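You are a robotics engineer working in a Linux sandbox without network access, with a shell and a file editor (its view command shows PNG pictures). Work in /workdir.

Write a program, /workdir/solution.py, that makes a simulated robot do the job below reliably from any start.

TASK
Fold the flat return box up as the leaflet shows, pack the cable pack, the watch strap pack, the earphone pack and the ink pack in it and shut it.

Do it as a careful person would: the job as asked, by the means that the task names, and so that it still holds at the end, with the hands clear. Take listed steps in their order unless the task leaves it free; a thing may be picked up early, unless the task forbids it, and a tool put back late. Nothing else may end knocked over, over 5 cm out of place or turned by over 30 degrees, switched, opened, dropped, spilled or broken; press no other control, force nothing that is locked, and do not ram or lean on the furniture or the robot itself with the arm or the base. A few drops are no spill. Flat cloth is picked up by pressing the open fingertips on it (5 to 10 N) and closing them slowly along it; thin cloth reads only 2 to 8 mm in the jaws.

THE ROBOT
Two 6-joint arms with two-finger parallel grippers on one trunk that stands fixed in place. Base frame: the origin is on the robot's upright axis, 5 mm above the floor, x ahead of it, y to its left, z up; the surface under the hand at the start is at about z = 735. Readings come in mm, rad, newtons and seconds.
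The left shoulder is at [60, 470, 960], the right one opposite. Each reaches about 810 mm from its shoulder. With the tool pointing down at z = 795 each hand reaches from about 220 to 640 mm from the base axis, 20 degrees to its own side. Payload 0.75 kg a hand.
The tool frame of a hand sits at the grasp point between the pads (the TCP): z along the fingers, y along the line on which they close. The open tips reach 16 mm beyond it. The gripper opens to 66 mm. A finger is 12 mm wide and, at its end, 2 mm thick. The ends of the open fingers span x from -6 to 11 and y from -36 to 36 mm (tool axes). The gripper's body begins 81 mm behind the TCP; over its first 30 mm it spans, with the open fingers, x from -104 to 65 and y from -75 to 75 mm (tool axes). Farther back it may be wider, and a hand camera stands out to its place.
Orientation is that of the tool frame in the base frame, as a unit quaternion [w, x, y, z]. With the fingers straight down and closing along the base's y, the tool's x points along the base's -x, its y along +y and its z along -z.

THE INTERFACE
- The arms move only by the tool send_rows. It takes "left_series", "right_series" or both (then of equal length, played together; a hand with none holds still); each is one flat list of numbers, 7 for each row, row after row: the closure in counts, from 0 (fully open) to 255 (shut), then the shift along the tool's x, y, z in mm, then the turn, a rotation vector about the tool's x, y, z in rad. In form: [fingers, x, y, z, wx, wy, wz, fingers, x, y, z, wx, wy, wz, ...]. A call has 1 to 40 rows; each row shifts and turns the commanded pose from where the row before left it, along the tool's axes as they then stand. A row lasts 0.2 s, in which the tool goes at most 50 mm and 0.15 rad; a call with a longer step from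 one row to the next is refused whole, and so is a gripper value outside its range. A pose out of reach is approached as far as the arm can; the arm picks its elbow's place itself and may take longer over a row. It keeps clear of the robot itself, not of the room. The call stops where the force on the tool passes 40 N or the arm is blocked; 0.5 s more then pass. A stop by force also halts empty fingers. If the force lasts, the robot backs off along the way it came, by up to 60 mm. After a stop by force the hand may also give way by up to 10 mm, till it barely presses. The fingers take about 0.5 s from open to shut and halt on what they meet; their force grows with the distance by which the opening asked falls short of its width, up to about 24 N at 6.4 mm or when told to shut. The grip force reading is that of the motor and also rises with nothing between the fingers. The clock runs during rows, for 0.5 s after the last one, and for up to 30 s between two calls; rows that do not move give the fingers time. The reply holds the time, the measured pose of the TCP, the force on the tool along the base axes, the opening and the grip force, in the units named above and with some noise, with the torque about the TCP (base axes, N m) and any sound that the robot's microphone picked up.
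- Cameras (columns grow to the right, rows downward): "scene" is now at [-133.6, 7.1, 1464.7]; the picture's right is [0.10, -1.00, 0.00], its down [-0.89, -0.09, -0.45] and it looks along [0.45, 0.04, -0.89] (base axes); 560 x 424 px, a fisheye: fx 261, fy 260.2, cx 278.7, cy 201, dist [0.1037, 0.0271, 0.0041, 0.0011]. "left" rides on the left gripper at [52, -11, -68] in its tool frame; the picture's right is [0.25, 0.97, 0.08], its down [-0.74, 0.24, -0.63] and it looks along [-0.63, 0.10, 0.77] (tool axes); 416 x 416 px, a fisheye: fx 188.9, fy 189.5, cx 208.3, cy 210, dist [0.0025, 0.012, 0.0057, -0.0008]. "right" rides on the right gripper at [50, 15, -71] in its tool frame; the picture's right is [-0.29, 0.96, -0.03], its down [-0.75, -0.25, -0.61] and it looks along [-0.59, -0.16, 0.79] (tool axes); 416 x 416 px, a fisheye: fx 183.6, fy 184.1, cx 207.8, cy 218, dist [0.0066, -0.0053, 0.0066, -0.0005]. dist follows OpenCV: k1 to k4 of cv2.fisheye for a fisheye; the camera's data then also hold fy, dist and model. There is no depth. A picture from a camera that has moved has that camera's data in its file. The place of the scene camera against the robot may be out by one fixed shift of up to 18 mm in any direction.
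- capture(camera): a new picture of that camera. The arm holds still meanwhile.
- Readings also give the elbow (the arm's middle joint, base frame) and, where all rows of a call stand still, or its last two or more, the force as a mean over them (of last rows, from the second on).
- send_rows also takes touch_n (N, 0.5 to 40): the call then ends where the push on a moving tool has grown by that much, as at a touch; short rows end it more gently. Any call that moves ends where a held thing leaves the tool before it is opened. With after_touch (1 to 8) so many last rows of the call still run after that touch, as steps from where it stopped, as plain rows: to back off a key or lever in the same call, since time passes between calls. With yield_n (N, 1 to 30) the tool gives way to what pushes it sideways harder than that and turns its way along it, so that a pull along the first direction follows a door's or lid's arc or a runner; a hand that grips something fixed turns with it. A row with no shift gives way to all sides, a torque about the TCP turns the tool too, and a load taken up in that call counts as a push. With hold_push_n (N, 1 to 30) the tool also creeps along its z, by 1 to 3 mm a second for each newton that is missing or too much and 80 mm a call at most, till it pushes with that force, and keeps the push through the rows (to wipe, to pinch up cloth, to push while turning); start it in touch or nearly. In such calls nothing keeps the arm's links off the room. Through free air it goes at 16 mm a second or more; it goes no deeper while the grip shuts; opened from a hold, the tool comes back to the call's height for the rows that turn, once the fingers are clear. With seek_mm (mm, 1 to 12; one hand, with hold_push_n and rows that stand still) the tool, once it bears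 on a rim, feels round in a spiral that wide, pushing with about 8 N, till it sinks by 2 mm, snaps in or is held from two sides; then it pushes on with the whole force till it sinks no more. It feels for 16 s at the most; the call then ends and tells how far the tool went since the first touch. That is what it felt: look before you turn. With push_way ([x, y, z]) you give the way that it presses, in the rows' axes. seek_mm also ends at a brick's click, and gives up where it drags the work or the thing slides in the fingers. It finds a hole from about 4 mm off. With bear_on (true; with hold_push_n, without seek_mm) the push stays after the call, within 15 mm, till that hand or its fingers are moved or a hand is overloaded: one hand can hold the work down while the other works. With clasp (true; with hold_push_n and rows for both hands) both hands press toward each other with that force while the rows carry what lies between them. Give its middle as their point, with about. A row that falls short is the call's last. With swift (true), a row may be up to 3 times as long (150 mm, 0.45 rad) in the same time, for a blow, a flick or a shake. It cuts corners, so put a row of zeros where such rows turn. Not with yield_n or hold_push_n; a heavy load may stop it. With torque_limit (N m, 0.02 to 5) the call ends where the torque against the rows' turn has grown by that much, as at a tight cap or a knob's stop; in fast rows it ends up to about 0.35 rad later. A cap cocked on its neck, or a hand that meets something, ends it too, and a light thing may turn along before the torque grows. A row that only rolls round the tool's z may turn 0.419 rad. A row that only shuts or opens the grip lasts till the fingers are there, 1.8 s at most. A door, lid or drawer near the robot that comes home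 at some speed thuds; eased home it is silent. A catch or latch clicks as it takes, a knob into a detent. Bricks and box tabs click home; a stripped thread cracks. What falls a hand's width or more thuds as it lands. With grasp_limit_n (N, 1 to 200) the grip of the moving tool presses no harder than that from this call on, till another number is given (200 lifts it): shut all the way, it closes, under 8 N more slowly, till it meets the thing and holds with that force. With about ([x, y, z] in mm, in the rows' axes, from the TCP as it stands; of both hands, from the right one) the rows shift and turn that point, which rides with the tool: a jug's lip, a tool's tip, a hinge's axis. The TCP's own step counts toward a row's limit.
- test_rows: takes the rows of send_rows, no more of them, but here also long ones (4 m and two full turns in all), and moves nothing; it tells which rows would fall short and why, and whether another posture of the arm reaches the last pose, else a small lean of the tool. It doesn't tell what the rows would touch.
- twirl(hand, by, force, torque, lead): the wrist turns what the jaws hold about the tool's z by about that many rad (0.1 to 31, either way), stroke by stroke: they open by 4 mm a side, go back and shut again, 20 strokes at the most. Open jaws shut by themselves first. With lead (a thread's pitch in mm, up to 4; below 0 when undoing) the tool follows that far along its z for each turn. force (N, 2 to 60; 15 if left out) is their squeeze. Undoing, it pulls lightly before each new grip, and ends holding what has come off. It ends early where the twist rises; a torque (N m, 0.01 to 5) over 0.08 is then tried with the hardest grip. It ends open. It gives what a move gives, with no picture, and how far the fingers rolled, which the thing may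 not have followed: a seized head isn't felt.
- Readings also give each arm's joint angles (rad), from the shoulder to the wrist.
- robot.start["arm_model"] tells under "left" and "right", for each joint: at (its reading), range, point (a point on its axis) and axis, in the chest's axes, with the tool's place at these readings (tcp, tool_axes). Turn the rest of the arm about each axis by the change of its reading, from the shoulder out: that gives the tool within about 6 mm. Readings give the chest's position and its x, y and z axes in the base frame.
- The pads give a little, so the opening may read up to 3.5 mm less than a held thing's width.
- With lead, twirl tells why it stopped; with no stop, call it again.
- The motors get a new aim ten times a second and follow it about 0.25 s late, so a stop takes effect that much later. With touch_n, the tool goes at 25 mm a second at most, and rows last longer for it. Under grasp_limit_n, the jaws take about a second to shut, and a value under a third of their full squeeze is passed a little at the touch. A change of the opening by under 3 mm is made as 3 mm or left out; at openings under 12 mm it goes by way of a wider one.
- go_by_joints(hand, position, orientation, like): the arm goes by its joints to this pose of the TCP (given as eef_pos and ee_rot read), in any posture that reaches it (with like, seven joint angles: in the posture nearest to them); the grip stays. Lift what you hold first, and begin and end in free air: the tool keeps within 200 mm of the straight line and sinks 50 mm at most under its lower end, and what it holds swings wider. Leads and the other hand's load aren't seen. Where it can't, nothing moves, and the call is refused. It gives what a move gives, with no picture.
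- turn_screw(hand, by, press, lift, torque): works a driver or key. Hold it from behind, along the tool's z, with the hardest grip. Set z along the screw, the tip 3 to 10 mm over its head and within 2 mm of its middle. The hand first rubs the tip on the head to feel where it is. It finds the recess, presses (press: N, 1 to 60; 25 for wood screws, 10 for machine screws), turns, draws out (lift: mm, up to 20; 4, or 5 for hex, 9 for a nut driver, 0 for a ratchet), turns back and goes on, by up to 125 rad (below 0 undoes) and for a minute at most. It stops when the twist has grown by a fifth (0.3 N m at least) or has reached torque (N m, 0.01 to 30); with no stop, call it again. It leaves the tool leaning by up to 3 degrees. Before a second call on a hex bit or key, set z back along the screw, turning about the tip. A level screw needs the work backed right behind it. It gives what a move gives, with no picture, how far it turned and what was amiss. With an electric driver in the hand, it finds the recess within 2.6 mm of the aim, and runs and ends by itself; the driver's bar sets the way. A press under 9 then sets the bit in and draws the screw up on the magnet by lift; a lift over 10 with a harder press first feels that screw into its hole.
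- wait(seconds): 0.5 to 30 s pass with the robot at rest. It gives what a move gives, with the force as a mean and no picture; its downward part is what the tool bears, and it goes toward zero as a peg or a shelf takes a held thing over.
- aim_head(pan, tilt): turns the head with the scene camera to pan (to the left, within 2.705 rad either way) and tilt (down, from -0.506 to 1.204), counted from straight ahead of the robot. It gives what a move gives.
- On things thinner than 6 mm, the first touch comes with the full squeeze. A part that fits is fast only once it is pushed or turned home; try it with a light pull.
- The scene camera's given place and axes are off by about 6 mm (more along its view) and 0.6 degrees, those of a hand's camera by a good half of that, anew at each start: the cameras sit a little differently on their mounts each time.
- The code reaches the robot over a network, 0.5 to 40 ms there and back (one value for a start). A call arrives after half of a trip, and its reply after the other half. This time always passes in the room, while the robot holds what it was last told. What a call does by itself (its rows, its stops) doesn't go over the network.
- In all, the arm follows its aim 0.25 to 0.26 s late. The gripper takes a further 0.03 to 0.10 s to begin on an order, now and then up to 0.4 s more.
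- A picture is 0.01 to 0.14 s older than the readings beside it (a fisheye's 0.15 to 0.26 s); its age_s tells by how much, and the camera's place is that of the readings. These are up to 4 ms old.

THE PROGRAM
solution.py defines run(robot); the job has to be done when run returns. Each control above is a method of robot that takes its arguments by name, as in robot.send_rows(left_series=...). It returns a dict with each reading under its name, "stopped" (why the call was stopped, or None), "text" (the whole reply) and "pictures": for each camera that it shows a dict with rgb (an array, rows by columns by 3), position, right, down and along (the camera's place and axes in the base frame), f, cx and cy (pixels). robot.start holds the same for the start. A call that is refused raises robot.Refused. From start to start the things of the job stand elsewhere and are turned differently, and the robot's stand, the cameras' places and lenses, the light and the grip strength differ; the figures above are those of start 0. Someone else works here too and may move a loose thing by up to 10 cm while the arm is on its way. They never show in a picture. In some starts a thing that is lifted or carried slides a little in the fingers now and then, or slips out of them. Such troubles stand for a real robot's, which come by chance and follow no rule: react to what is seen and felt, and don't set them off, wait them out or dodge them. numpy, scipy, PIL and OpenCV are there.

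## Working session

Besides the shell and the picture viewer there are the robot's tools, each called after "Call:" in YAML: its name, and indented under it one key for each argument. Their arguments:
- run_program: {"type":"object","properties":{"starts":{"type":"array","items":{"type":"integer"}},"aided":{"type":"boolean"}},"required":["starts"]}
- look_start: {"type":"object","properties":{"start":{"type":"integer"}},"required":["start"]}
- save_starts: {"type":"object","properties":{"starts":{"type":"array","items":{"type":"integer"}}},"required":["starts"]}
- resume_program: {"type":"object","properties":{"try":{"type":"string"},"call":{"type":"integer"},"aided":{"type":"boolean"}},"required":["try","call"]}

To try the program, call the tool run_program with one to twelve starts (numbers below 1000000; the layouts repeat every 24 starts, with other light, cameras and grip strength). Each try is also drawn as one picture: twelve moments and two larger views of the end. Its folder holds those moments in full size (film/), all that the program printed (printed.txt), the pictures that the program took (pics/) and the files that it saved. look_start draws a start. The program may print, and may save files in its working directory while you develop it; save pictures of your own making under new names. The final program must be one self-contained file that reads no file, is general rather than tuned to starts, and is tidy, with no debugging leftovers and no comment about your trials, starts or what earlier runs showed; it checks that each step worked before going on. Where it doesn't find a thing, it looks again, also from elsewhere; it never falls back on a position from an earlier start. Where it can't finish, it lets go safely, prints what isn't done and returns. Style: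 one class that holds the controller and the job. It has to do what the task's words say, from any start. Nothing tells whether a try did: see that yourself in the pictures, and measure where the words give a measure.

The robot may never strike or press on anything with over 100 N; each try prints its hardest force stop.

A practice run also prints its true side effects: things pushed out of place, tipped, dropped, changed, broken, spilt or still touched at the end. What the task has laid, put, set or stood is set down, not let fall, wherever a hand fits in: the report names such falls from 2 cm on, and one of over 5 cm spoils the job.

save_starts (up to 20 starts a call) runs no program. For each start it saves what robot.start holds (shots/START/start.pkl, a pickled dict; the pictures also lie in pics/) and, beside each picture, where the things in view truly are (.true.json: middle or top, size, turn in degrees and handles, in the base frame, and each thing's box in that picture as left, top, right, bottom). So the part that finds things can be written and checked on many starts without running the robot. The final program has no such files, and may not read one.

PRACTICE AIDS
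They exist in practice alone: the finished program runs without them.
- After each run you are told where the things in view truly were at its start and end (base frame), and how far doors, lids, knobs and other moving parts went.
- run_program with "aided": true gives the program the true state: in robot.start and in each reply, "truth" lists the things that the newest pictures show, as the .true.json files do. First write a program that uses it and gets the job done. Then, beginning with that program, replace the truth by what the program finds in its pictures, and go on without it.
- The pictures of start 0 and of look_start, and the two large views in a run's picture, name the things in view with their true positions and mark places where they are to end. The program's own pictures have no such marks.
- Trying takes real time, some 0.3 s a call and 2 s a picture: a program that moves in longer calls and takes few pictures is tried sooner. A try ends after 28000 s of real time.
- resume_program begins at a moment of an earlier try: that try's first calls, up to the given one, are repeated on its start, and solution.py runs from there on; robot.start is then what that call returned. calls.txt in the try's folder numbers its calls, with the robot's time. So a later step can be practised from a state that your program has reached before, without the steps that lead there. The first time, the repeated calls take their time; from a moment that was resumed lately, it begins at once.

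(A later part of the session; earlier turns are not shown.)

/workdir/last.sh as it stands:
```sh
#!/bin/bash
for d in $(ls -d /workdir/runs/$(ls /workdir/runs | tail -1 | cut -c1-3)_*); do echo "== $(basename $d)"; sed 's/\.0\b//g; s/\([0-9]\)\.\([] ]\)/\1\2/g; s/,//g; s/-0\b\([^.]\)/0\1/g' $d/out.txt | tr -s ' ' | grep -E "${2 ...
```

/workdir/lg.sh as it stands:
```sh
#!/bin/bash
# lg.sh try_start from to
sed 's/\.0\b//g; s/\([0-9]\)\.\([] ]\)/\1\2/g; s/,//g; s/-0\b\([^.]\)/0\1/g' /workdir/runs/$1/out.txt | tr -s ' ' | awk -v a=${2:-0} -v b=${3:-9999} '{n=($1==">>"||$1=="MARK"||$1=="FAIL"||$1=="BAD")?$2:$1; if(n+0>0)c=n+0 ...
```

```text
truly, at the end (base frame, mm): flat return box middle [418.0, -300.0, 743.0], turned -122.0 degrees; cable pack middle [456.0, -292.0, 754.0], turned -31.0 degrees; flat return box inside top [420.0, -301.0, 745.0], turned -122.0 degrees; earphone pack middle [417.0, -353.0, 754.0], turned 145.0 degrees; ink pack middle [420.0, -242.0, 754.0], turned -29.0 degrees; flat return box right lid wing middle [379.0, -372.0, 771.0], turned to 91.9 degrees (shut 90.0, open 0.0); flat return box right side middle [372.0, -374.0, 766.0], turned to 89.2 degrees (shut 90.0, open 0.0); flat return box right back ear middle [442.0, -388.0, 766.0], turned to 89.3 degrees (shut 90.0, open 0.0); flat return box lid middle [425.0, -304.0, 788.0], turned to 93.1 degrees (shut 90.0, open 0.0); flat return box wall top middle [363.0, -265.0, 788.0], turned to 89.6 degrees (shut 90.0, open 0.0); flat return box back wall middle [478.0, -338.0, 766.0], turned to 87.2 degrees (shut 90.0, open 0.0); flat return box lid flap middle [369.0, -269.0, 769.0], turned to 85.0 degrees (shut 90.0, open 0.0); flat return box inner wall middle [365.0, -267.0, 766.0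], turned to 91.0 degrees (shut 90.0, open 0.0); flat return box front wall middle [360.0, -263.0, 766.0], turned to 89.4 degrees (shut 90.0, open 0.0); flat return box left back ear middle [507.0, -284.0, 766.0], turned to 89.3 degrees (shut 90.0, open 0.0); flat return box left lid wing middle [466.0, -233.0, 771.0], turned to 87.8 degrees (shut 90.0, open 0.0)
truly, parts that move: flat return box right side turns from 90 (shut) to 0 (open) degrees: 0 at the start, 0 to 148 on the way, 89.2 at the end; flat return box right back ear turns from 90 (shut) to 0 (open) degrees: 0 at the start, -27.9 to 153.7 on the way, 89.3 at the end; flat return box right front ear turns from 90 (shut) to 0 (open) degrees: -0 at the start, -27.8 to 153.4 on the way, 89.6 at the end; flat return box back wall turns from 90 (shut) to 0 (open) degrees: -0 at the start, -1.2 to 90.6 on the way, 87.2 at the end; flat return box front wall turns from 90 (shut) to 0 (open) degrees: -0 at the start, -0.1 to 90.7 on the way, 89.4 at the end; flat return box wall top turns from 90 (shut) to 0 (open) degrees: -0 at the start, -0 to 89.6 on the way, 89.6 at the end; flat return box inner wall turns from 90 (shut) to 0 (open) degrees: 0 at the start, 0 to 124.4 on the way, 91 at the end; flat return box left side turns from 90 (shut) to 0 (open) degrees: 0 at the start, 0 to 145.1 on the way, 89.2 at the end

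start 190: the program ran to its end; ended at 1193 s after 567 calls; force stops 0; side effects: none; picture: runs/172_start190/film.png
truly, at the start (base frame, mm): flat return box middle [407.0, -302.0, 734.0], turned -66.0 degrees; cable pack middle [433.0, 28.0, 746.0], turned 129.0 degrees; flat return box inside top [408.0, -302.0, 736.0], turned -66.0 degrees; watch strap pack middle [437.0, -52.0, 745.0], turned 100.0 degrees; earphone pack middle [305.0, 40.0, 746.0], turned -170.0 degrees; ink pack middle [308.0, -36.0, 746.0], turned 85.0 degrees; goods tray middle [368.0, -8.0, 739.0], turned -90.0 degrees; flat return box front wall middle [323.0, -339.0, 734.0], turned to -0.0 degrees (shut 90.0, open 0.0); flat return box wall top middle [299.0, -349.0, 734.0], turned to -0.0 degrees (shut 90.0, open 0.0); flat return box back wall middle [491.0, -266.0, 734.0], turned to -0.0 degrees (shut 90.0, open 0.0); flat return box right side middle [450.0, -402.0, 734.0], turned to 0.0 degrees (shut 90.0, open 0.0); flat return box left side middle [363.0, -202.0, 734.0], turned to 0.0 degrees (shut 90.0, open 0.0); flat return box inner wall middle [276.0, -360.0, 734.0], turned to 0.0 degrees (shut 90.0, open 0.0); flat return box right front ear middle [364.0, -440.0, 734.0], turned to -0.0 degrees (shut 90.0, open 0.0); flat return box left front ear middle [277.0, -240.0, 734.0], turned to -0.0 degrees (shut 90.0, open 0.0); flat return box right back ear middle [534.0, -366.0, 734.0], turned to 0.0 degrees (shut 90.0, open 0.0)
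truly, at the end (base frame, mm): flat return box middle [427.0, -294.0, 734.0], turned -123.0 degrees; cable pack middle [467.0, -286.0, 745.0], turned 149.0 degrees; flat return box inside top [428.0, -295.0, 736.0], turned -123.0 degrees; earphone pack middle [427.0, -343.0, 745.0], turned -34.0 degrees; ink pack middle [427.0, -245.0, 746.0], turned 149.0 degrees; flat return box right lid wing middle [386.0, -364.0, 762.0], turned to 92.1 degrees (shut 90.0, open 0.0); flat return box right side middle [380.0, -367.0, 757.0], turned to 89.2 degrees (shut 90.0, open 0.0); flat return box lid middle [433.0, -298.0, 779.0], turned to 92.8 degrees (shut 90.0, open 0.0); flat return box wall top middle [371.0, -258.0, 779.0], turned to 89.6 degrees (shut 90.0, open 0.0); flat return box back wall middle [486.0, -332.0, 757.0], turned to 87.2 degrees (shut 90.0, open 0.0); flat return box lid flap middle [378.0, -262.0, 761.0], turned to 85.3 degrees (shut 90.0, open 0.0); flat return box inner wall middle [374.0, -260.0, 757.0], turned to 90.9 degrees (shut 90.0, open 0.0); flat return box front wall middle [369.0, -256.0, 757.0], turned to 89.4 degrees (shut 90.0, open 0.0); flat return box left side middle [474.0, -221.0, 757.0], turned to 89.2 degrees (shut 90.0, open 0.0); goods tray middle [373.0, -5.0, 739.0], turned -90.0 degrees; red t-shirt middle [622.0, 236.0, 770.0], its own corners (two of the hem, then the upper outer ends) [[554.0, 240.0, 738.0], [615.0, 236.0, 738.0], [660.0, 148.0, 739.0], [563.0, 296.0, 738.0]], the middle of its top edge [725.0, 217.0, 738.0], 19% lying open
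truly, parts that move: flat return box front wall turns from 90 (shut) to 0 (open) degrees: -0 at the start, -0.2 to 90.6 on the way, 89.4 at the end; flat return box wall top turns from 90 (shut) to 0 (open) degrees: -0 at the start, -2.9 to 89.7 on the way, 89.6 at the end; flat return box back wall turns from 90 (shut) to 0 (open) degrees: -0 at the start, -1.2 to 90.6 on the way, 87.2 at the end; flat return box right side turns from 90 (shut) to 0 (open) degrees: 0 at the start, 0 to 145.9 on the way, 89.2 at the end; flat return box left side turns from 90 (shut) to 0 (open) degrees: 0 at the start, 0 to 144.3 on the way, 89.2 at the end; flat return box inner wall turns from 90 (shut) to 0 (open) degrees: 0 at the start, -0.1 to 125.7 on the way, 90.9 at the end; flat return box right front ear turns from 90 (shut) to 0 (open) degrees: -0 at the start, -27.5 to 153.1 on the way, 89.6 at the end; flat return box left front ear turns from 90 (shut) to 0 (open) degrees: -0 at the start, -23.2 to 152.2 on the way, 89.6 at the end

start 191: the program ran to its end; ended at 1228 s after 588 calls; force stops 0; side effects: none; picture: runs/172_start191/film.png
truly, at the start (base frame, mm): flat return box middle [487.0, -244.0, 747.0], turned -121.0 degrees; cable pack middle [463.0, 113.0, 758.0], turned -91.0 degrees; flat return box inside top [489.0, -245.0, 748.0], turned -121.0 degrees; watch strap pack middle [491.0, 43.0, 758.0], turned 2.0 degrees; earphone pack middle [346.0, 125.0, 759.0], turned -72.0 degrees; ink pack middle [347.0, 35.0, 758.0], turned 109.0 degrees; goods tray middle [419.0, 83.0, 751.0], turned -91.0 degrees; flat return box left front ear middle [463.0, -102.0, 747.0], turned to -0.0 degrees (shut 90.0, open 0.0);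 flat return box right front ear middle [350.0, -289.0, 747.0], turned to -0.0 degrees (shut 90.0, open 0.0); flat return box wall top middle [386.0, -183.0, 747.0], turned to -0.0 degrees (shut 90.0, open 0.0); flat return box inner wall middle [365.0, -170.0, 747.0], turned to 0.0 degrees (shut 90.0, open 0.0); flat return box front wall middle [408.0, -197.0, 747.0], turned to -0.0 degrees (shut 90.0, open 0.0); flat return box right side middle [431.0, -338.0, 747.0], turned to 0.0 degrees (shut 90.0, open 0.0); flat return box left side middle [543.0, -151.0, 747.0], turned to 0.0 degrees (shut 90.0, open 0.0); flat return box right back ear middle [509.0, -384.0, 747.0], turned to 0.0 degrees (shut 90.0, open 0.0); flat return box back wall middle [566.0, -291.0, 747.0], turned to -0.0 degrees (shut 90.0, open 0.0)
truly, at the end (base frame, mm): flat return box middle [428.0, -312.0, 747.0], turned -123.0 degrees; cable pack middle [472.0, -300.0, 758.0], turned -31.0 degrees; flat return box inside top [429.0, -313.0, 748.0], turned -123.0 degrees; earphone pack middle [426.0, -360.0, 759.0], turned -34.0 degrees; ink pack middle [428.0, -261.0, 758.0], turned 148.0 degrees; flat return box right lid wing middle [387.0, -383.0, 775.0], turned to 91.9 degrees (shut 90.0, open 0.0); flat return box right side middle [380.0, -385.0, 770.0], turned to 89.2 degrees (shut 90.0, open 0.0); flat return box lid middle [434.0, -316.0, 792.0], turned to 92.7 degrees (shut 90.0, open 0.0); flat return box wall top middle [372.0, -277.0, 792.0], turned to 88.9 degrees (shut 90.0, open 0.0); flat return box lid flap middle [379.0, -281.0, 774.0], turned to 85.3 degrees (shut 90.0, open 0.0); flat return box back wall middle [487.0, -351.0, 770.0], turned to 87.2 degrees (shut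 90.0, open 0.0); flat return box inner wall middle [375.0, -278.0, 770.0], turned to 91.7 degrees (shut 90.0, open 0.0); flat return box front wall middle [370.0, -275.0, 770.0], turned to 89.4 degrees (shut 90.0, open 0.0); goods tray middle [409.0, 80.0, 751.0], turned -92.0 degrees; flat return box left back ear middle [517.0, -297.0, 770.0], turned to 89.3 degrees (shut 90.0, open 0.0); flat return box left lid wing middle [475.0, -247.0, 775.0], turned to 95.1 degrees (shut 90.0, open 0.0)
truly, parts that move: flat return box left front ear turns from 90 (shut) to 0 (open) degrees: -0 at the start, -24.5 to 152.5 on the way, 89.6 at the end; flat return box right front ear turns from 90 (shut) to 0 (open) degrees: -0 at the start, -25.7 to 153.3 on the way, 89.6 at the end; flat return box wall top turns from 90 (shut) to 0 (open) degrees: -0 at the start, -1.3 to 88.9 on the way, 88.9 at the end; flat return box inner wall turns from 90 (shut) to 0 (open) degrees: 0 at the start, -0.1 to 128.5 on the way, 91.7 at the end; flat return box front wall turns from 90 (shut) to 0 (open) degrees: -0 at the start, -0.2 to 90.6 on the way, 89.4 at the end; flat return box right side turns from 90 (shut) to 0 (open) degrees: 0 at the start, 0 to 147 on the way, 89.2 at the end; flat return box left side turns from 90 (shut) to 0 (open) degrees: 0 at the start, 0 to 146.7 on the way, 89.2 at the end; flat return box right back ear turns from 90 (shut) to 0 (open) degrees: 0 at the start, -26.2 to 151.9 on the way, 89.3 at the end

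start 192: the program ran to its end; ended at 834 s after 376 calls; force stops 4, the hardest at 47 N; side effects: flat box front is still touched; flat box roll is still touched; picture: runs/172_start192/film.png
truly, at the start (base frame, mm): flat return box middle [328.0, -184.0, 737.0], turned -73.0 degrees; cable pack middle [410.0, 170.0, 748.0], turned -80.0 degrees; flat return box inside top [330.0, -183.0, 738.0], turned -73.0 degrees; watch strap pack middle [404.0, 101.0, 747.0], turned -84.0 degrees; earphone pack middle [311.0, 173.0, 749.0], turned -91.0 degrees; ink pack middle [325.0, 89.0, 749.0], turned 40.0 degrees; flat return box left side middle [297.0, -79.0, 737.0], turned to 0.0 degrees (shut 90.0, open 0.0); flat return box back wall middle [416.0, -157.0, 737.0], turned to -0.0 degrees (shut 90.0, open 0.0); flat return box left back ear middle [384.0, -53.0, 737.0], turned to 0.0 degrees (shut 90.0, open 0.0); flat return box front wall middle [241.0, -210.0, 737.0], turned to -0.0 degrees (shut 90.0, open 0.0); flat return box left front ear middle [207.0, -107.0, 737.0], turned to -0.0 degrees (shut 90.0, open 0.0); goods tray middle [362.0, 147.0, 741.0], turned -86.0 degrees; flat return box wall top middle [216.0, -218.0, 737.0], turned to -0.0 degrees (shut 90.0, open 0.0); flat return box right side middle [360.0, -288.0, 737.0], turned to 0.0 degrees (shut 90.0, open 0.0); flat return box inner wall middle [192.0, -225.0, 737.0], turned to 0.0 degrees (shut 90.0, open 0.0); flat return box lid middle [499.0, -132.0, 737.0], turned to 0.0 degrees (shut 90.0, open 0.0)
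truly, at the end (base frame, mm): flat return box middle [315.0, -145.0, 737.0], turned -174.0 degrees; cable pack middle [410.0, 170.0, 748.0], turned -80.0 degrees; flat return box inside top [316.0, -146.0, 738.0], turned -174.0 degrees; watch strap pack middle [404.0, 101.0, 747.0], turned -84.0 degrees; earphone pack middle [311.0, 173.0, 749.0], turned -91.0 degrees; ink pack middle [325.0, 89.0, 749.0], turned 40.0 degrees; flat return box inner wall middle [309.0, -83.0, 761.0], turned to 100.3 degrees (shut 90.0, open 0.0); flat return box front wall middle [308.0, -76.0, 760.0], turned to 89.6 degrees (shut 90.0, open 0.0); flat return box wall top middle [308.0, -79.0, 783.0], turned to 78.6 degrees (shut 90.0, open 0.0); flat return box left side middle [402.0, -135.0, 760.0], turned to 89.2 degrees (shut 90.0, open 0.0); flat return box left back ear middle [383.0, -204.0, 760.0], turned to 88.7 degrees (shut 90.0, open 0.0); flat return box back wall middle [325.0, -232.0, 749.0], turned to 32.6 degrees (shut 90.0, open 0.0); flat return box right back ear middle [262.0, -217.0, 759.0], turned to 88.2 degrees (shut 90.0, open 0.0); flat return box right side middle [229.0, -154.0, 760.0], turned to 89.9 degrees (shut 90.0, open 0.0); flat return box right front ear middle [251.0, -85.0, 759.0], turned to 89.6 degrees (shut 90.0, open 0.0); flat return box right lid wing middle [245.0, -322.0, 790.0], turned to 66.0 degrees (shut 90.0, open 0.0)
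truly, parts that move: flat return box left side turns from 90 (shut) to 0 (open) degrees: 0 at the start, 0 to 145.6 on the way, 89.2 at the end; flat return box back wall turns from 90 (shut) to 0 (open) degrees: -0 at the start, -1.6 to 78.4 on the way, 32.6 at the end; flat return box left back ear turns from 90 (shut) to 0 (open) degrees: 0 at the start, -21.9 to 153.5 on the way, 88.7 at the end; flat return box front wall turns from 90 (shut) to 0 (open) degrees: -0 at the start, -0.1 to 90.7 on the way, 89.6 at the end; flat return box left front ear turns from 90 (shut) to 0 (open) degrees: -0 at the start, -21.5 to 152.8 on the way, 89.6 at the end; flat return box wall top turns from 90 (shut) to 0 (open) degrees: -0 at the start, -1.5 to 84.3 on the way, 78.6 at the end; flat return box right side turns from 90 (shut) to 0 (open) degrees: 0 at the start, 0 to 146.2 on the way, 89.9 at the end; flat return box inner wall turns from 90 (shut) to 0 (open) degrees: 0 at the start, -0.1 to 127.4 on the way, 100.3 at the end

start 193: the program ran to its end; ended at 1248 s after 624 calls; force stops 0; side effects: none; picture: runs/172_start193/film.png
truly, at the start (base frame, mm): flat return box middle [343.0, -191.0, 744.0], turned -106.0 degrees; cable pack middle [370.0, 57.0, 756.0], turned -146.0 degrees; flat return box inside top [345.0, -192.0, 745.0], turned -106.0 degrees; watch strap pack middle [375.0, 141.0, 756.0], turned -53.0 degrees; earphone pack middle [481.0, 36.0, 756.0], turned -149.0 degrees; ink pack middle [484.0, 135.0, 756.0], turned -168.0 degrees; flat return box left side middle [373.0, -86.0, 744.0], turned to 0.0 degrees (shut 90.0, open 0.0); flat return box left back ear middle [460.0, -111.0, 744.0], turned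 to 0.0 degrees (shut 90.0, open 0.0); flat return box back wall middle [431.0, -216.0, 744.0], turned to -0.0 degrees (shut 90.0, open 0.0); flat return box front wall middle [255.0, -166.0, 744.0], turned to -0.0 degrees (shut 90.0, open 0.0); flat return box left front ear middle [282.0, -61.0, 744.0], turned to -0.0 degrees (shut 90.0, open 0.0); flat return box left lid wing middle [544.0, -145.0, 744.0], turned to 0.0 degrees (shut 90.0, open 0.0); flat return box wall top middle [230.0, -159.0, 744.0], turned to -0.0 degrees (shut 90.0, open 0.0); flat return box lid middle [515.0, -239.0, 744.0], turned to -0.0 degrees (shut 90.0, open 0.0); flat return box right side middle [314.0, -296.0, 744.0], turned to 0.0 degrees (shut 90.0, open 0.0); flat return box right back ear middle [401.0, -321.0, 744.0], turned to 0.0 degrees (shut 90.0, open 0.0)
truly, at the end (base frame, mm): cable pack middle [475.0, -304.0, 755.0], turned -30.0 degrees; flat return box inside top [439.0, -319.0, 745.0], turned -123.0 degrees; ink pack middle [437.0, -267.0, 755.0], turned -32.0 degrees; flat return box right lid wing middle [397.0, -389.0, 772.0], turned to 91.1 degrees (shut 90.0, open 0.0); flat return box right side middle [390.0, -391.0, 767.0], turned to 89.5 degrees (shut 90.0, open 0.0); flat return box lid middle [444.0, -322.0, 789.0], turned to 92.8 degrees (shut 90.0, open 0.0); flat return box wall top middle [382.0, -282.0, 789.0], turned to 90.9 degrees (shut 90.0, open 0.0); flat return box lid flap middle [389.0, -286.0, 771.0], turned to 86.2 degrees (shut 90.0, open 0.0); flat return box inner wall middle [385.0, -284.0, 767.0], turned to 88.7 degrees (shut 90.0, open 0.0); flat return box front wall middle [380.0, -280.0, 767.0], turned to 89.4 degrees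 (shut 90.0, open 0.0); flat return box back wall middle [496.0, -356.0, 767.0], turned to 87.2 degrees (shut 90.0, open 0.0); goods tray middle [414.0, 87.0, 748.0], turned 81.0 degrees; flat return box left back ear middle [526.0, -303.0, 767.0], turned to 89.3 degrees (shut 90.0, open 0.0); flat return box left lid wing middle [486.0, -252.0, 772.0], turned to 91.7 degrees (shut 90.0, open 0.0); flat return box left side middle [485.0, -245.0, 767.0], turned to 89.5 degrees (shut 90.0, open 0.0)
truly, parts that move: flat return box left side turns from 90 (shut) to 0 (open) degrees: 0 at the start, 0 to 146.6 on the way, 89.5 at the end; flat return box left back ear turns from 90 (shut) to 0 (open) degrees: 0 at the start, -27.9 to 152.5 on the way, 89.3 at the end; flat return box back wall turns from 90 (shut) to 0 (open) degrees: -0 at the start, -0.8 to 90.6 on the way, 87.2 at the end; flat return box front wall turns from 90 (shut) to 0 (open) degrees: -0 at the start, -0.1 to 90.6 on the way, 89.4 at the end; flat return box left front ear turns from 90 (shut) to 0 (open) degrees: -0 at the start, -27.9 to 151.8 on the way, 89.6 at the end; flat return box left lid wing turns from 90 (shut) to 0 (open) degrees: 0 at the start, -0.5 to 172 on the way, 91.7 at the end; flat return box wall top turns from 90 (shut) to 0 (open) degrees: -0 at the start, -3.1 to 91.9 on the way, 90.9 at the end; flat return box lid turns from 90 (shut) to 0 (open) degrees: -0 at the start, -1.5 to 93 on the way, 92.8 at the end

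start 194: the program ran to its end; ended at 1196 s after 584 calls; force stops 0; side effects: none; picture: runs/172_start194/film.png
truly, at the start (base frame, mm): flat return box middle [451.0, -268.0, 745.0], turned -133.0 degrees; cable pack middle [393.0, -22.0, 756.0], turned -171.0 degrees; flat return box inside top [452.0, -269.0, 747.0], turned -133.0 degrees; watch strap pack middle [329.0, 12.0, 756.0], turned 2.0 degrees; earphone pack middle [486.0, 44.0, 758.0], turned 75.0 degrees; ink pack middle [422.0, 102.0, 757.0], turned 129.0 degrees; goods tray middle [404.0, 31.0, 750.0], turned 125.0 degrees; flat return box front wall middle [384.0, -206.0, 745.0], turned to -0.0 degrees (shut 90.0, open 0.0); flat return box wall top middle [364.0, -189.0, 745.0], turned to -0.0 degrees (shut 90.0, open 0.0); flat return box inner wall middle [346.0, -171.0, 745.0], turned to 0.0 degrees (shut 90.0, open 0.0); flat return box right front ear middle [308.0, -285.0, 745.0], turned to -0.0 degrees (shut 90.0, open 0.0); flat return box right side middle [377.0, -349.0, 745.0], turned to 0.0 degrees (shut 90.0, open 0.0); flat return box left front ear middle [455.0, -124.0, 745.0], turned to -0.0 degrees (shut 90.0, open 0.0); flat return box left side middle [525.0, -188.0, 745.0], turned to 0.0 degrees (shut 90.0, open 0.0); flat return box back wall middle [519.0, -330.0, 745.0], turned to -0.0 degrees (shut 90.0, open 0.0); flat return box right back ear middle [445.0, -410.0, 745.0], turned to 0.0 degrees (shut 90.0, open 0.0)
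truly, at the end (base frame, mm): flat return box inside top [440.0, -298.0, 747.0], turned -123.0 degrees; ink pack middle [439.0, -240.0, 756.0], turned 151.0 degrees; flat return box right lid wing middle [398.0, -368.0, 773.0], turned to 92.0 degrees (shut 90.0, open 0.0); flat return box right side middle [392.0, -370.0, 768.0], turned to 89.7 degrees (shut 90.0, open 0.0); flat return box lid middle [445.0, -301.0, 790.0], turned to 93.1 degrees (shut 90.0, open 0.0); flat return box wall top middle [383.0, -261.0, 791.0], turned to 89.5 degrees (shut 90.0, open 0.0); flat return box lid flap middle [390.0, -266.0, 772.0], turned to 86.4 degrees (shut 90.0, open 0.0); flat return box inner wall middle [386.0, -263.0, 768.0], turned to 89.6 degrees (shut 90.0, open 0.0); flat return box front wall middle [380.0, -260.0, 768.0], turned to 89.3 degrees (shut 90.0, open 0.0); goods tray middle [404.0, 35.0, 750.0], turned 126.0 degrees; flat return box left side middle [486.0, -224.0, 768.0], turned to 89.6 degrees (shut 90.0, open 0.0); red t-shirt middle [664.0, 284.0, 781.0], its own corners (two of the hem, then the upper outer ends) [[596.0, 291.0, 750.0], [657.0, 284.0, 750.0], [697.0, 193.0, 750.0], [607.0, 346.0, 749.0]], the middle of its top edge [766.0, 259.0, 750.0], 19% lying open; returns basket middle [672.0, 275.0, 778.0], turned -90.0 degrees
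truly, parts that move: flat return box front wall turns from 90 (shut) to 0 (open) degrees: -0 at the start, -0.1 to 90.7 on the way, 89.3 at the end; flat return box wall top turns from 90 (shut) to 0 (open) degrees: -0 at the start, -0 to 91 on the way, 89.5 at the end; flat return box inner wall turns from 90 (shut) to 0 (open) degrees: 0 at the start, -0.2 to 126.1 on the way, 89.6 at the end; flat return box right front ear turns from 90 (shut) to 0 (open) degrees: -0 at the start, -25.4 to 153 on the way, 89.6 at the end; flat return box right side turns from 90 (shut) to 0 (open) degrees: 0 at the start, -0.1 to 145.1 on the way, 89.7 at the end; flat return box left front ear turns from 90 (shut) to 0 (open) degrees: -0 at the start, -27.9 to 152.2 on the way, 89.6 at the end; flat return box left side turns from 90 (shut) to 0 (open) degrees: 0 at the start, 0 to 146.1 on the way, 89.6 at the end; flat return box back wall turns from 90 (shut) to 0 (open) degrees: -0 at the start, -1 to 90.6 on the way, 87.2 at the end

start 195: the program ran to its end; ended at 1323 s after 631 calls; force stops 0; side effects: none; picture: runs/172_start195/film.png
truly, at the start (base frame, mm): flat return box middle [336.0, -150.0, 745.0], turned 178.0 degrees; cable pack middle [326.0, 67.0, 756.0], turned 176.0 degrees; flat return box inside top [336.0, -151.0, 746.0], turned 178.0 degrees; watch strap pack middle [352.0, 150.0, 756.0], turned -91.0 degrees; earphone pack middle [420.0, 80.0, 758.0], turned -179.0 degrees; ink pack middle [449.0, 161.0, 757.0], turned -91.0 degrees; goods tray middle [391.0, 103.0, 749.0], turned 88.0 degrees; flat return box front wall middle [339.0, -58.0, 745.0], turned to -0.0 degrees (shut 90.0, open 0.0); flat return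 box wall top middle [340.0, -32.0, 745.0], turned to -0.0 degrees (shut 90.0, open 0.0); flat return box right side middle [227.0, -147.0, 745.0], turned to 0.0 degrees (shut 90.0, open 0.0); flat return box back wall middle [334.0, -242.0, 745.0], turned to -0.0 degrees (shut 90.0, open 0.0); flat return box left side middle [445.0, -153.0, 745.0], turned to 0.0 degrees (shut 90.0, open 0.0); flat return box inner wall middle [340.0, -7.0, 745.0], turned to 0.0 degrees (shut 90.0, open 0.0); flat return box right front ear middle [230.0, -52.0, 745.0], turned to -0.0 degrees (shut 90.0, open 0.0); flat return box left front ear middle [448.0, -59.0, 745.0], turned to -0.0 degrees (shut 90.0, open 0.0); flat return box right back ear middle [225.0, -238.0, 745.0], turned to 0.0 degrees (shut 90.0, open 0.0)
truly, at the end (base frame, mm): flat return box middle [438.0, -341.0, 745.0], turned -123.0 degrees; cable pack middle [481.0, -328.0, 755.0], turned -33.0 degrees; flat return box inside top [440.0, -342.0, 746.0], turned -123.0 degrees; watch strap pack middle [398.0, -353.0, 754.0], turned -34.0 degrees; ink pack middle [438.0, -297.0, 756.0], turned -32.0 degrees; flat return box right lid wing middle [398.0, -412.0, 773.0], turned to 92.2 degrees (shut 90.0, open 0.0); flat return box right side middle [391.0, -414.0, 767.0], turned to 89.4 degrees (shut 90.0, open 0.0); flat return box lid middle [444.0, -345.0, 790.0], turned to 92.9 degrees (shut 90.0, open 0.0); flat return box wall top middle [383.0, -305.0, 790.0], turned to 89.0 degrees (shut 90.0, open 0.0); flat return box lid flap middle [389.0, -310.0, 772.0], turned to 85.1 degrees (shut 90.0, open 0.0); flat return box inner wall middle [386.0, -307.0, 768.0], turned to 91.6 degrees (shut 90.0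, open 0.0); flat return box front wall middle [380.0, -304.0, 767.0], turned to 89.4 degrees (shut 90.0, open 0.0); goods tray middle [390.0, 103.0, 749.0], turned 88.0 degrees; flat return box left back ear middle [527.0, -326.0, 768.0], turned to 89.3 degrees (shut 90.0, open 0.0); flat return box left side middle [486.0, -268.0, 767.0], turned to 89.2 degrees (shut 90.0, open 0.0); red t-shirt middle [627.0, 353.0, 780.0], its own corners (two of the hem, then the upper outer ends) [[560.0, 364.0, 748.0], [620.0, 354.0, 749.0], [655.0, 261.0, 750.0], [574.0, 419.0, 748.0]], the middle of its top edge [727.0, 323.0, 749.0], 19% lying open
truly, parts that move: flat return box front wall turns from 90 (shut) to 0 (open) degrees: -0 at the start, -0.1 to 90.7 on the way, 89.4 at the end; flat return box wall top turns from 90 (shut) to 0 (open) degrees: -0 at the start, -2.5 to 89 on the way, 89 at the end; flat return box right side turns from 90 (shut) to 0 (open) degrees: 0 at the start, 0 to 147.9 on the way, 89.4 at the end; flat return box back wall turns from 90 (shut) to 0 (open) degrees: -0 at the start, -0.8 to 90.6 on the way, 87.2 at the end; flat return box left side turns from 90 (shut) to 0 (open) degrees: 0 at the start, 0 to 146.4 on the way, 89.2 at the end; flat return box inner wall turns from 90 (shut) to 0 (open) degrees: 0 at the start, -0.1 to 129.2 on the way, 91.6 at the end; flat return box right front ear turns from 90 (shut) to 0 (open) degrees: -0 at the start, -33.6 to 153.5 on the way, 89.6 at the end; flat return box left front ear turns from 90 (shut) to 0 (open) degrees: -0 at the start, -24.8 to 152.3 on the way, 89.6 at the end
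```

```bash
cd /workdir; ./last.sh 14 'finish|FAIL|BAD|>> [0-9]+ send stopped.*(force|block)|: [a-z]|TIGHT' | grep -v 'LEFT$\|click click\|TIGHT None' | cut -c1-150
```

```text
== 172_start184
MARK 547 finish 1127
== 172_start185
 >> 78 send stopped in row 2 (right hand): the force on the tool passed its limit at 41 N (the readings are from after the stop)
 BAD 542 survey 24/0
MARK 574 finish 1212
== 172_start186
MARK 560 finish 1197
== 172_start187
ink pack: a finger is blocked
MARK 597 finish 1239
== 172_start188
MARK 593 finish 1243
== 172_start189
MARK 553 finish 1202
== 172_start190
right side: it slipped from the fingers
MARK 567 finish 1193
== 172_start191
cable pack: a finger is blocked
MARK 588 finish 1228
== 172_start192
 >> 307 send stopped in row 5 (left hand): the force on the tool passed its limit at 47 N (the readings are from after the stop)
 BAD 313 survey 77/51
 BAD 315 survey 165/108
left wing: the card isn't in the fingers
 BAD 340 survey 79/46
 >> 359 send stopped in row 6 (right hand): the force on the tool passed its limit at 46 N (the readings are from after the stop)
left wing: a hand ran into something
 >> 365 send stopped in row 21 (right hand): the force on the tool passed its limit at 41 N (the readings are from after the stop)
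left wing: a hand ran into something
 >> 371 send stopped in row 21 (right hand): the force on the tool passed its limit at 46 N (the readings are from after the stop)
left wing: a hand ran into something
FAIL 376 RuntimeError("the left wing doesn't stay folded") [('steps' 78) ('fold_back' 1306) ('fold_wing' 1284) ('bend' 944) ('require' 260)]
== 172_start193
watch strap pack: it slipped from the fingers
ink pack: it slipped from the fingers
MARK 624 finish 1247
== 172_start194
MARK 584 finish 1195
== 172_start195
MARK 631 finish 1323
```

```bash
cd /workdir && ./lg.sh 172_start192 280 376 | cut -c1-200
```

```text
284 618s [ 320 -146 -167] e -3 1 0 134/0 wt=85(78) iw=95(101) bw=37(36)
291 633s [ 319 -149 -167] e -4 -2 1 137/1 wt=85(78) iw=95(101)
303 661s [ 321 -145 -168] e -1 1 0 137/0 wt=85(79) iw=95(100) rw=70(66)
 >> 307 send stopped in row 5 (left hand): the force on the tool passed its limit at 47 N (the readings are from after the stop)
 BAD 313 survey 77/51
 BAD 315 survey 165/108
317 691s [ 327 -135 -172] e -2 6 -5 72/5 wt=85(79) iw=95(100) bw=37(25) rw=91(66)
left wing: the card isn't in the fingers
328 718s [ 325 -141 -167] e -3 0 0 174/3 wt=85(79) iw=95(100) bw=29(25) lid=-6(-2) rw=91(66) lw=-2
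 BAD 340 survey 79/46
342 754s [ 323 -143 -170] e -2 -1 0 227/60 wt=85(79) iw=95(100) bw=28(33) lid=-7(-23) lw=-1(45)
355 789s [ 318 -142 -173] e -3 0 0 149/0 wt=85(79) iw=95(100) bw=27(34) rfe=86(90) rw=92(66) lw=51
 >> 359 send stopped in row 6 (right hand): the force on the tool passed its limit at 46 N (the readings are from after the stop)
left wing: a hand ran into something
364 806s [ 318 -143 -173] e -2 -1 0 140/2 wt=85(79) iw=95(100) bw=35(33) lid=-22 rfe=86(90) rw=92(66) lw=51
 >> 365 send stopped in row 21 (right hand): the force on the tool passed its limit at 41 N (the readings are from after the stop)
left wing: a hand ran into something
370 820s [ 319 -143 -173] e -1 0 0 161/3 wt=85(79) iw=95(100) bw=34(33) lid=-21(-21) lw=51(46)
 >> 371 send stopped in row 21 (right hand): the force on the tool passed its limit at 46 N (the readings are from after the stop)
left wing: a hand ran into something
376 833s [ 318 -144 -174] e -2 0 0 139/5 wt=85(79) iw=95(100) bw=35(33) lid=-23 rfe=86(90) rw=92(66) lw=47
FAIL 376 RuntimeError("the left wing doesn't stay folded") [('steps' 78) ('fold_back' 1306) ('fold_wing' 1284) ('bend' 944) ('require' 260)]
TIGHT None
```

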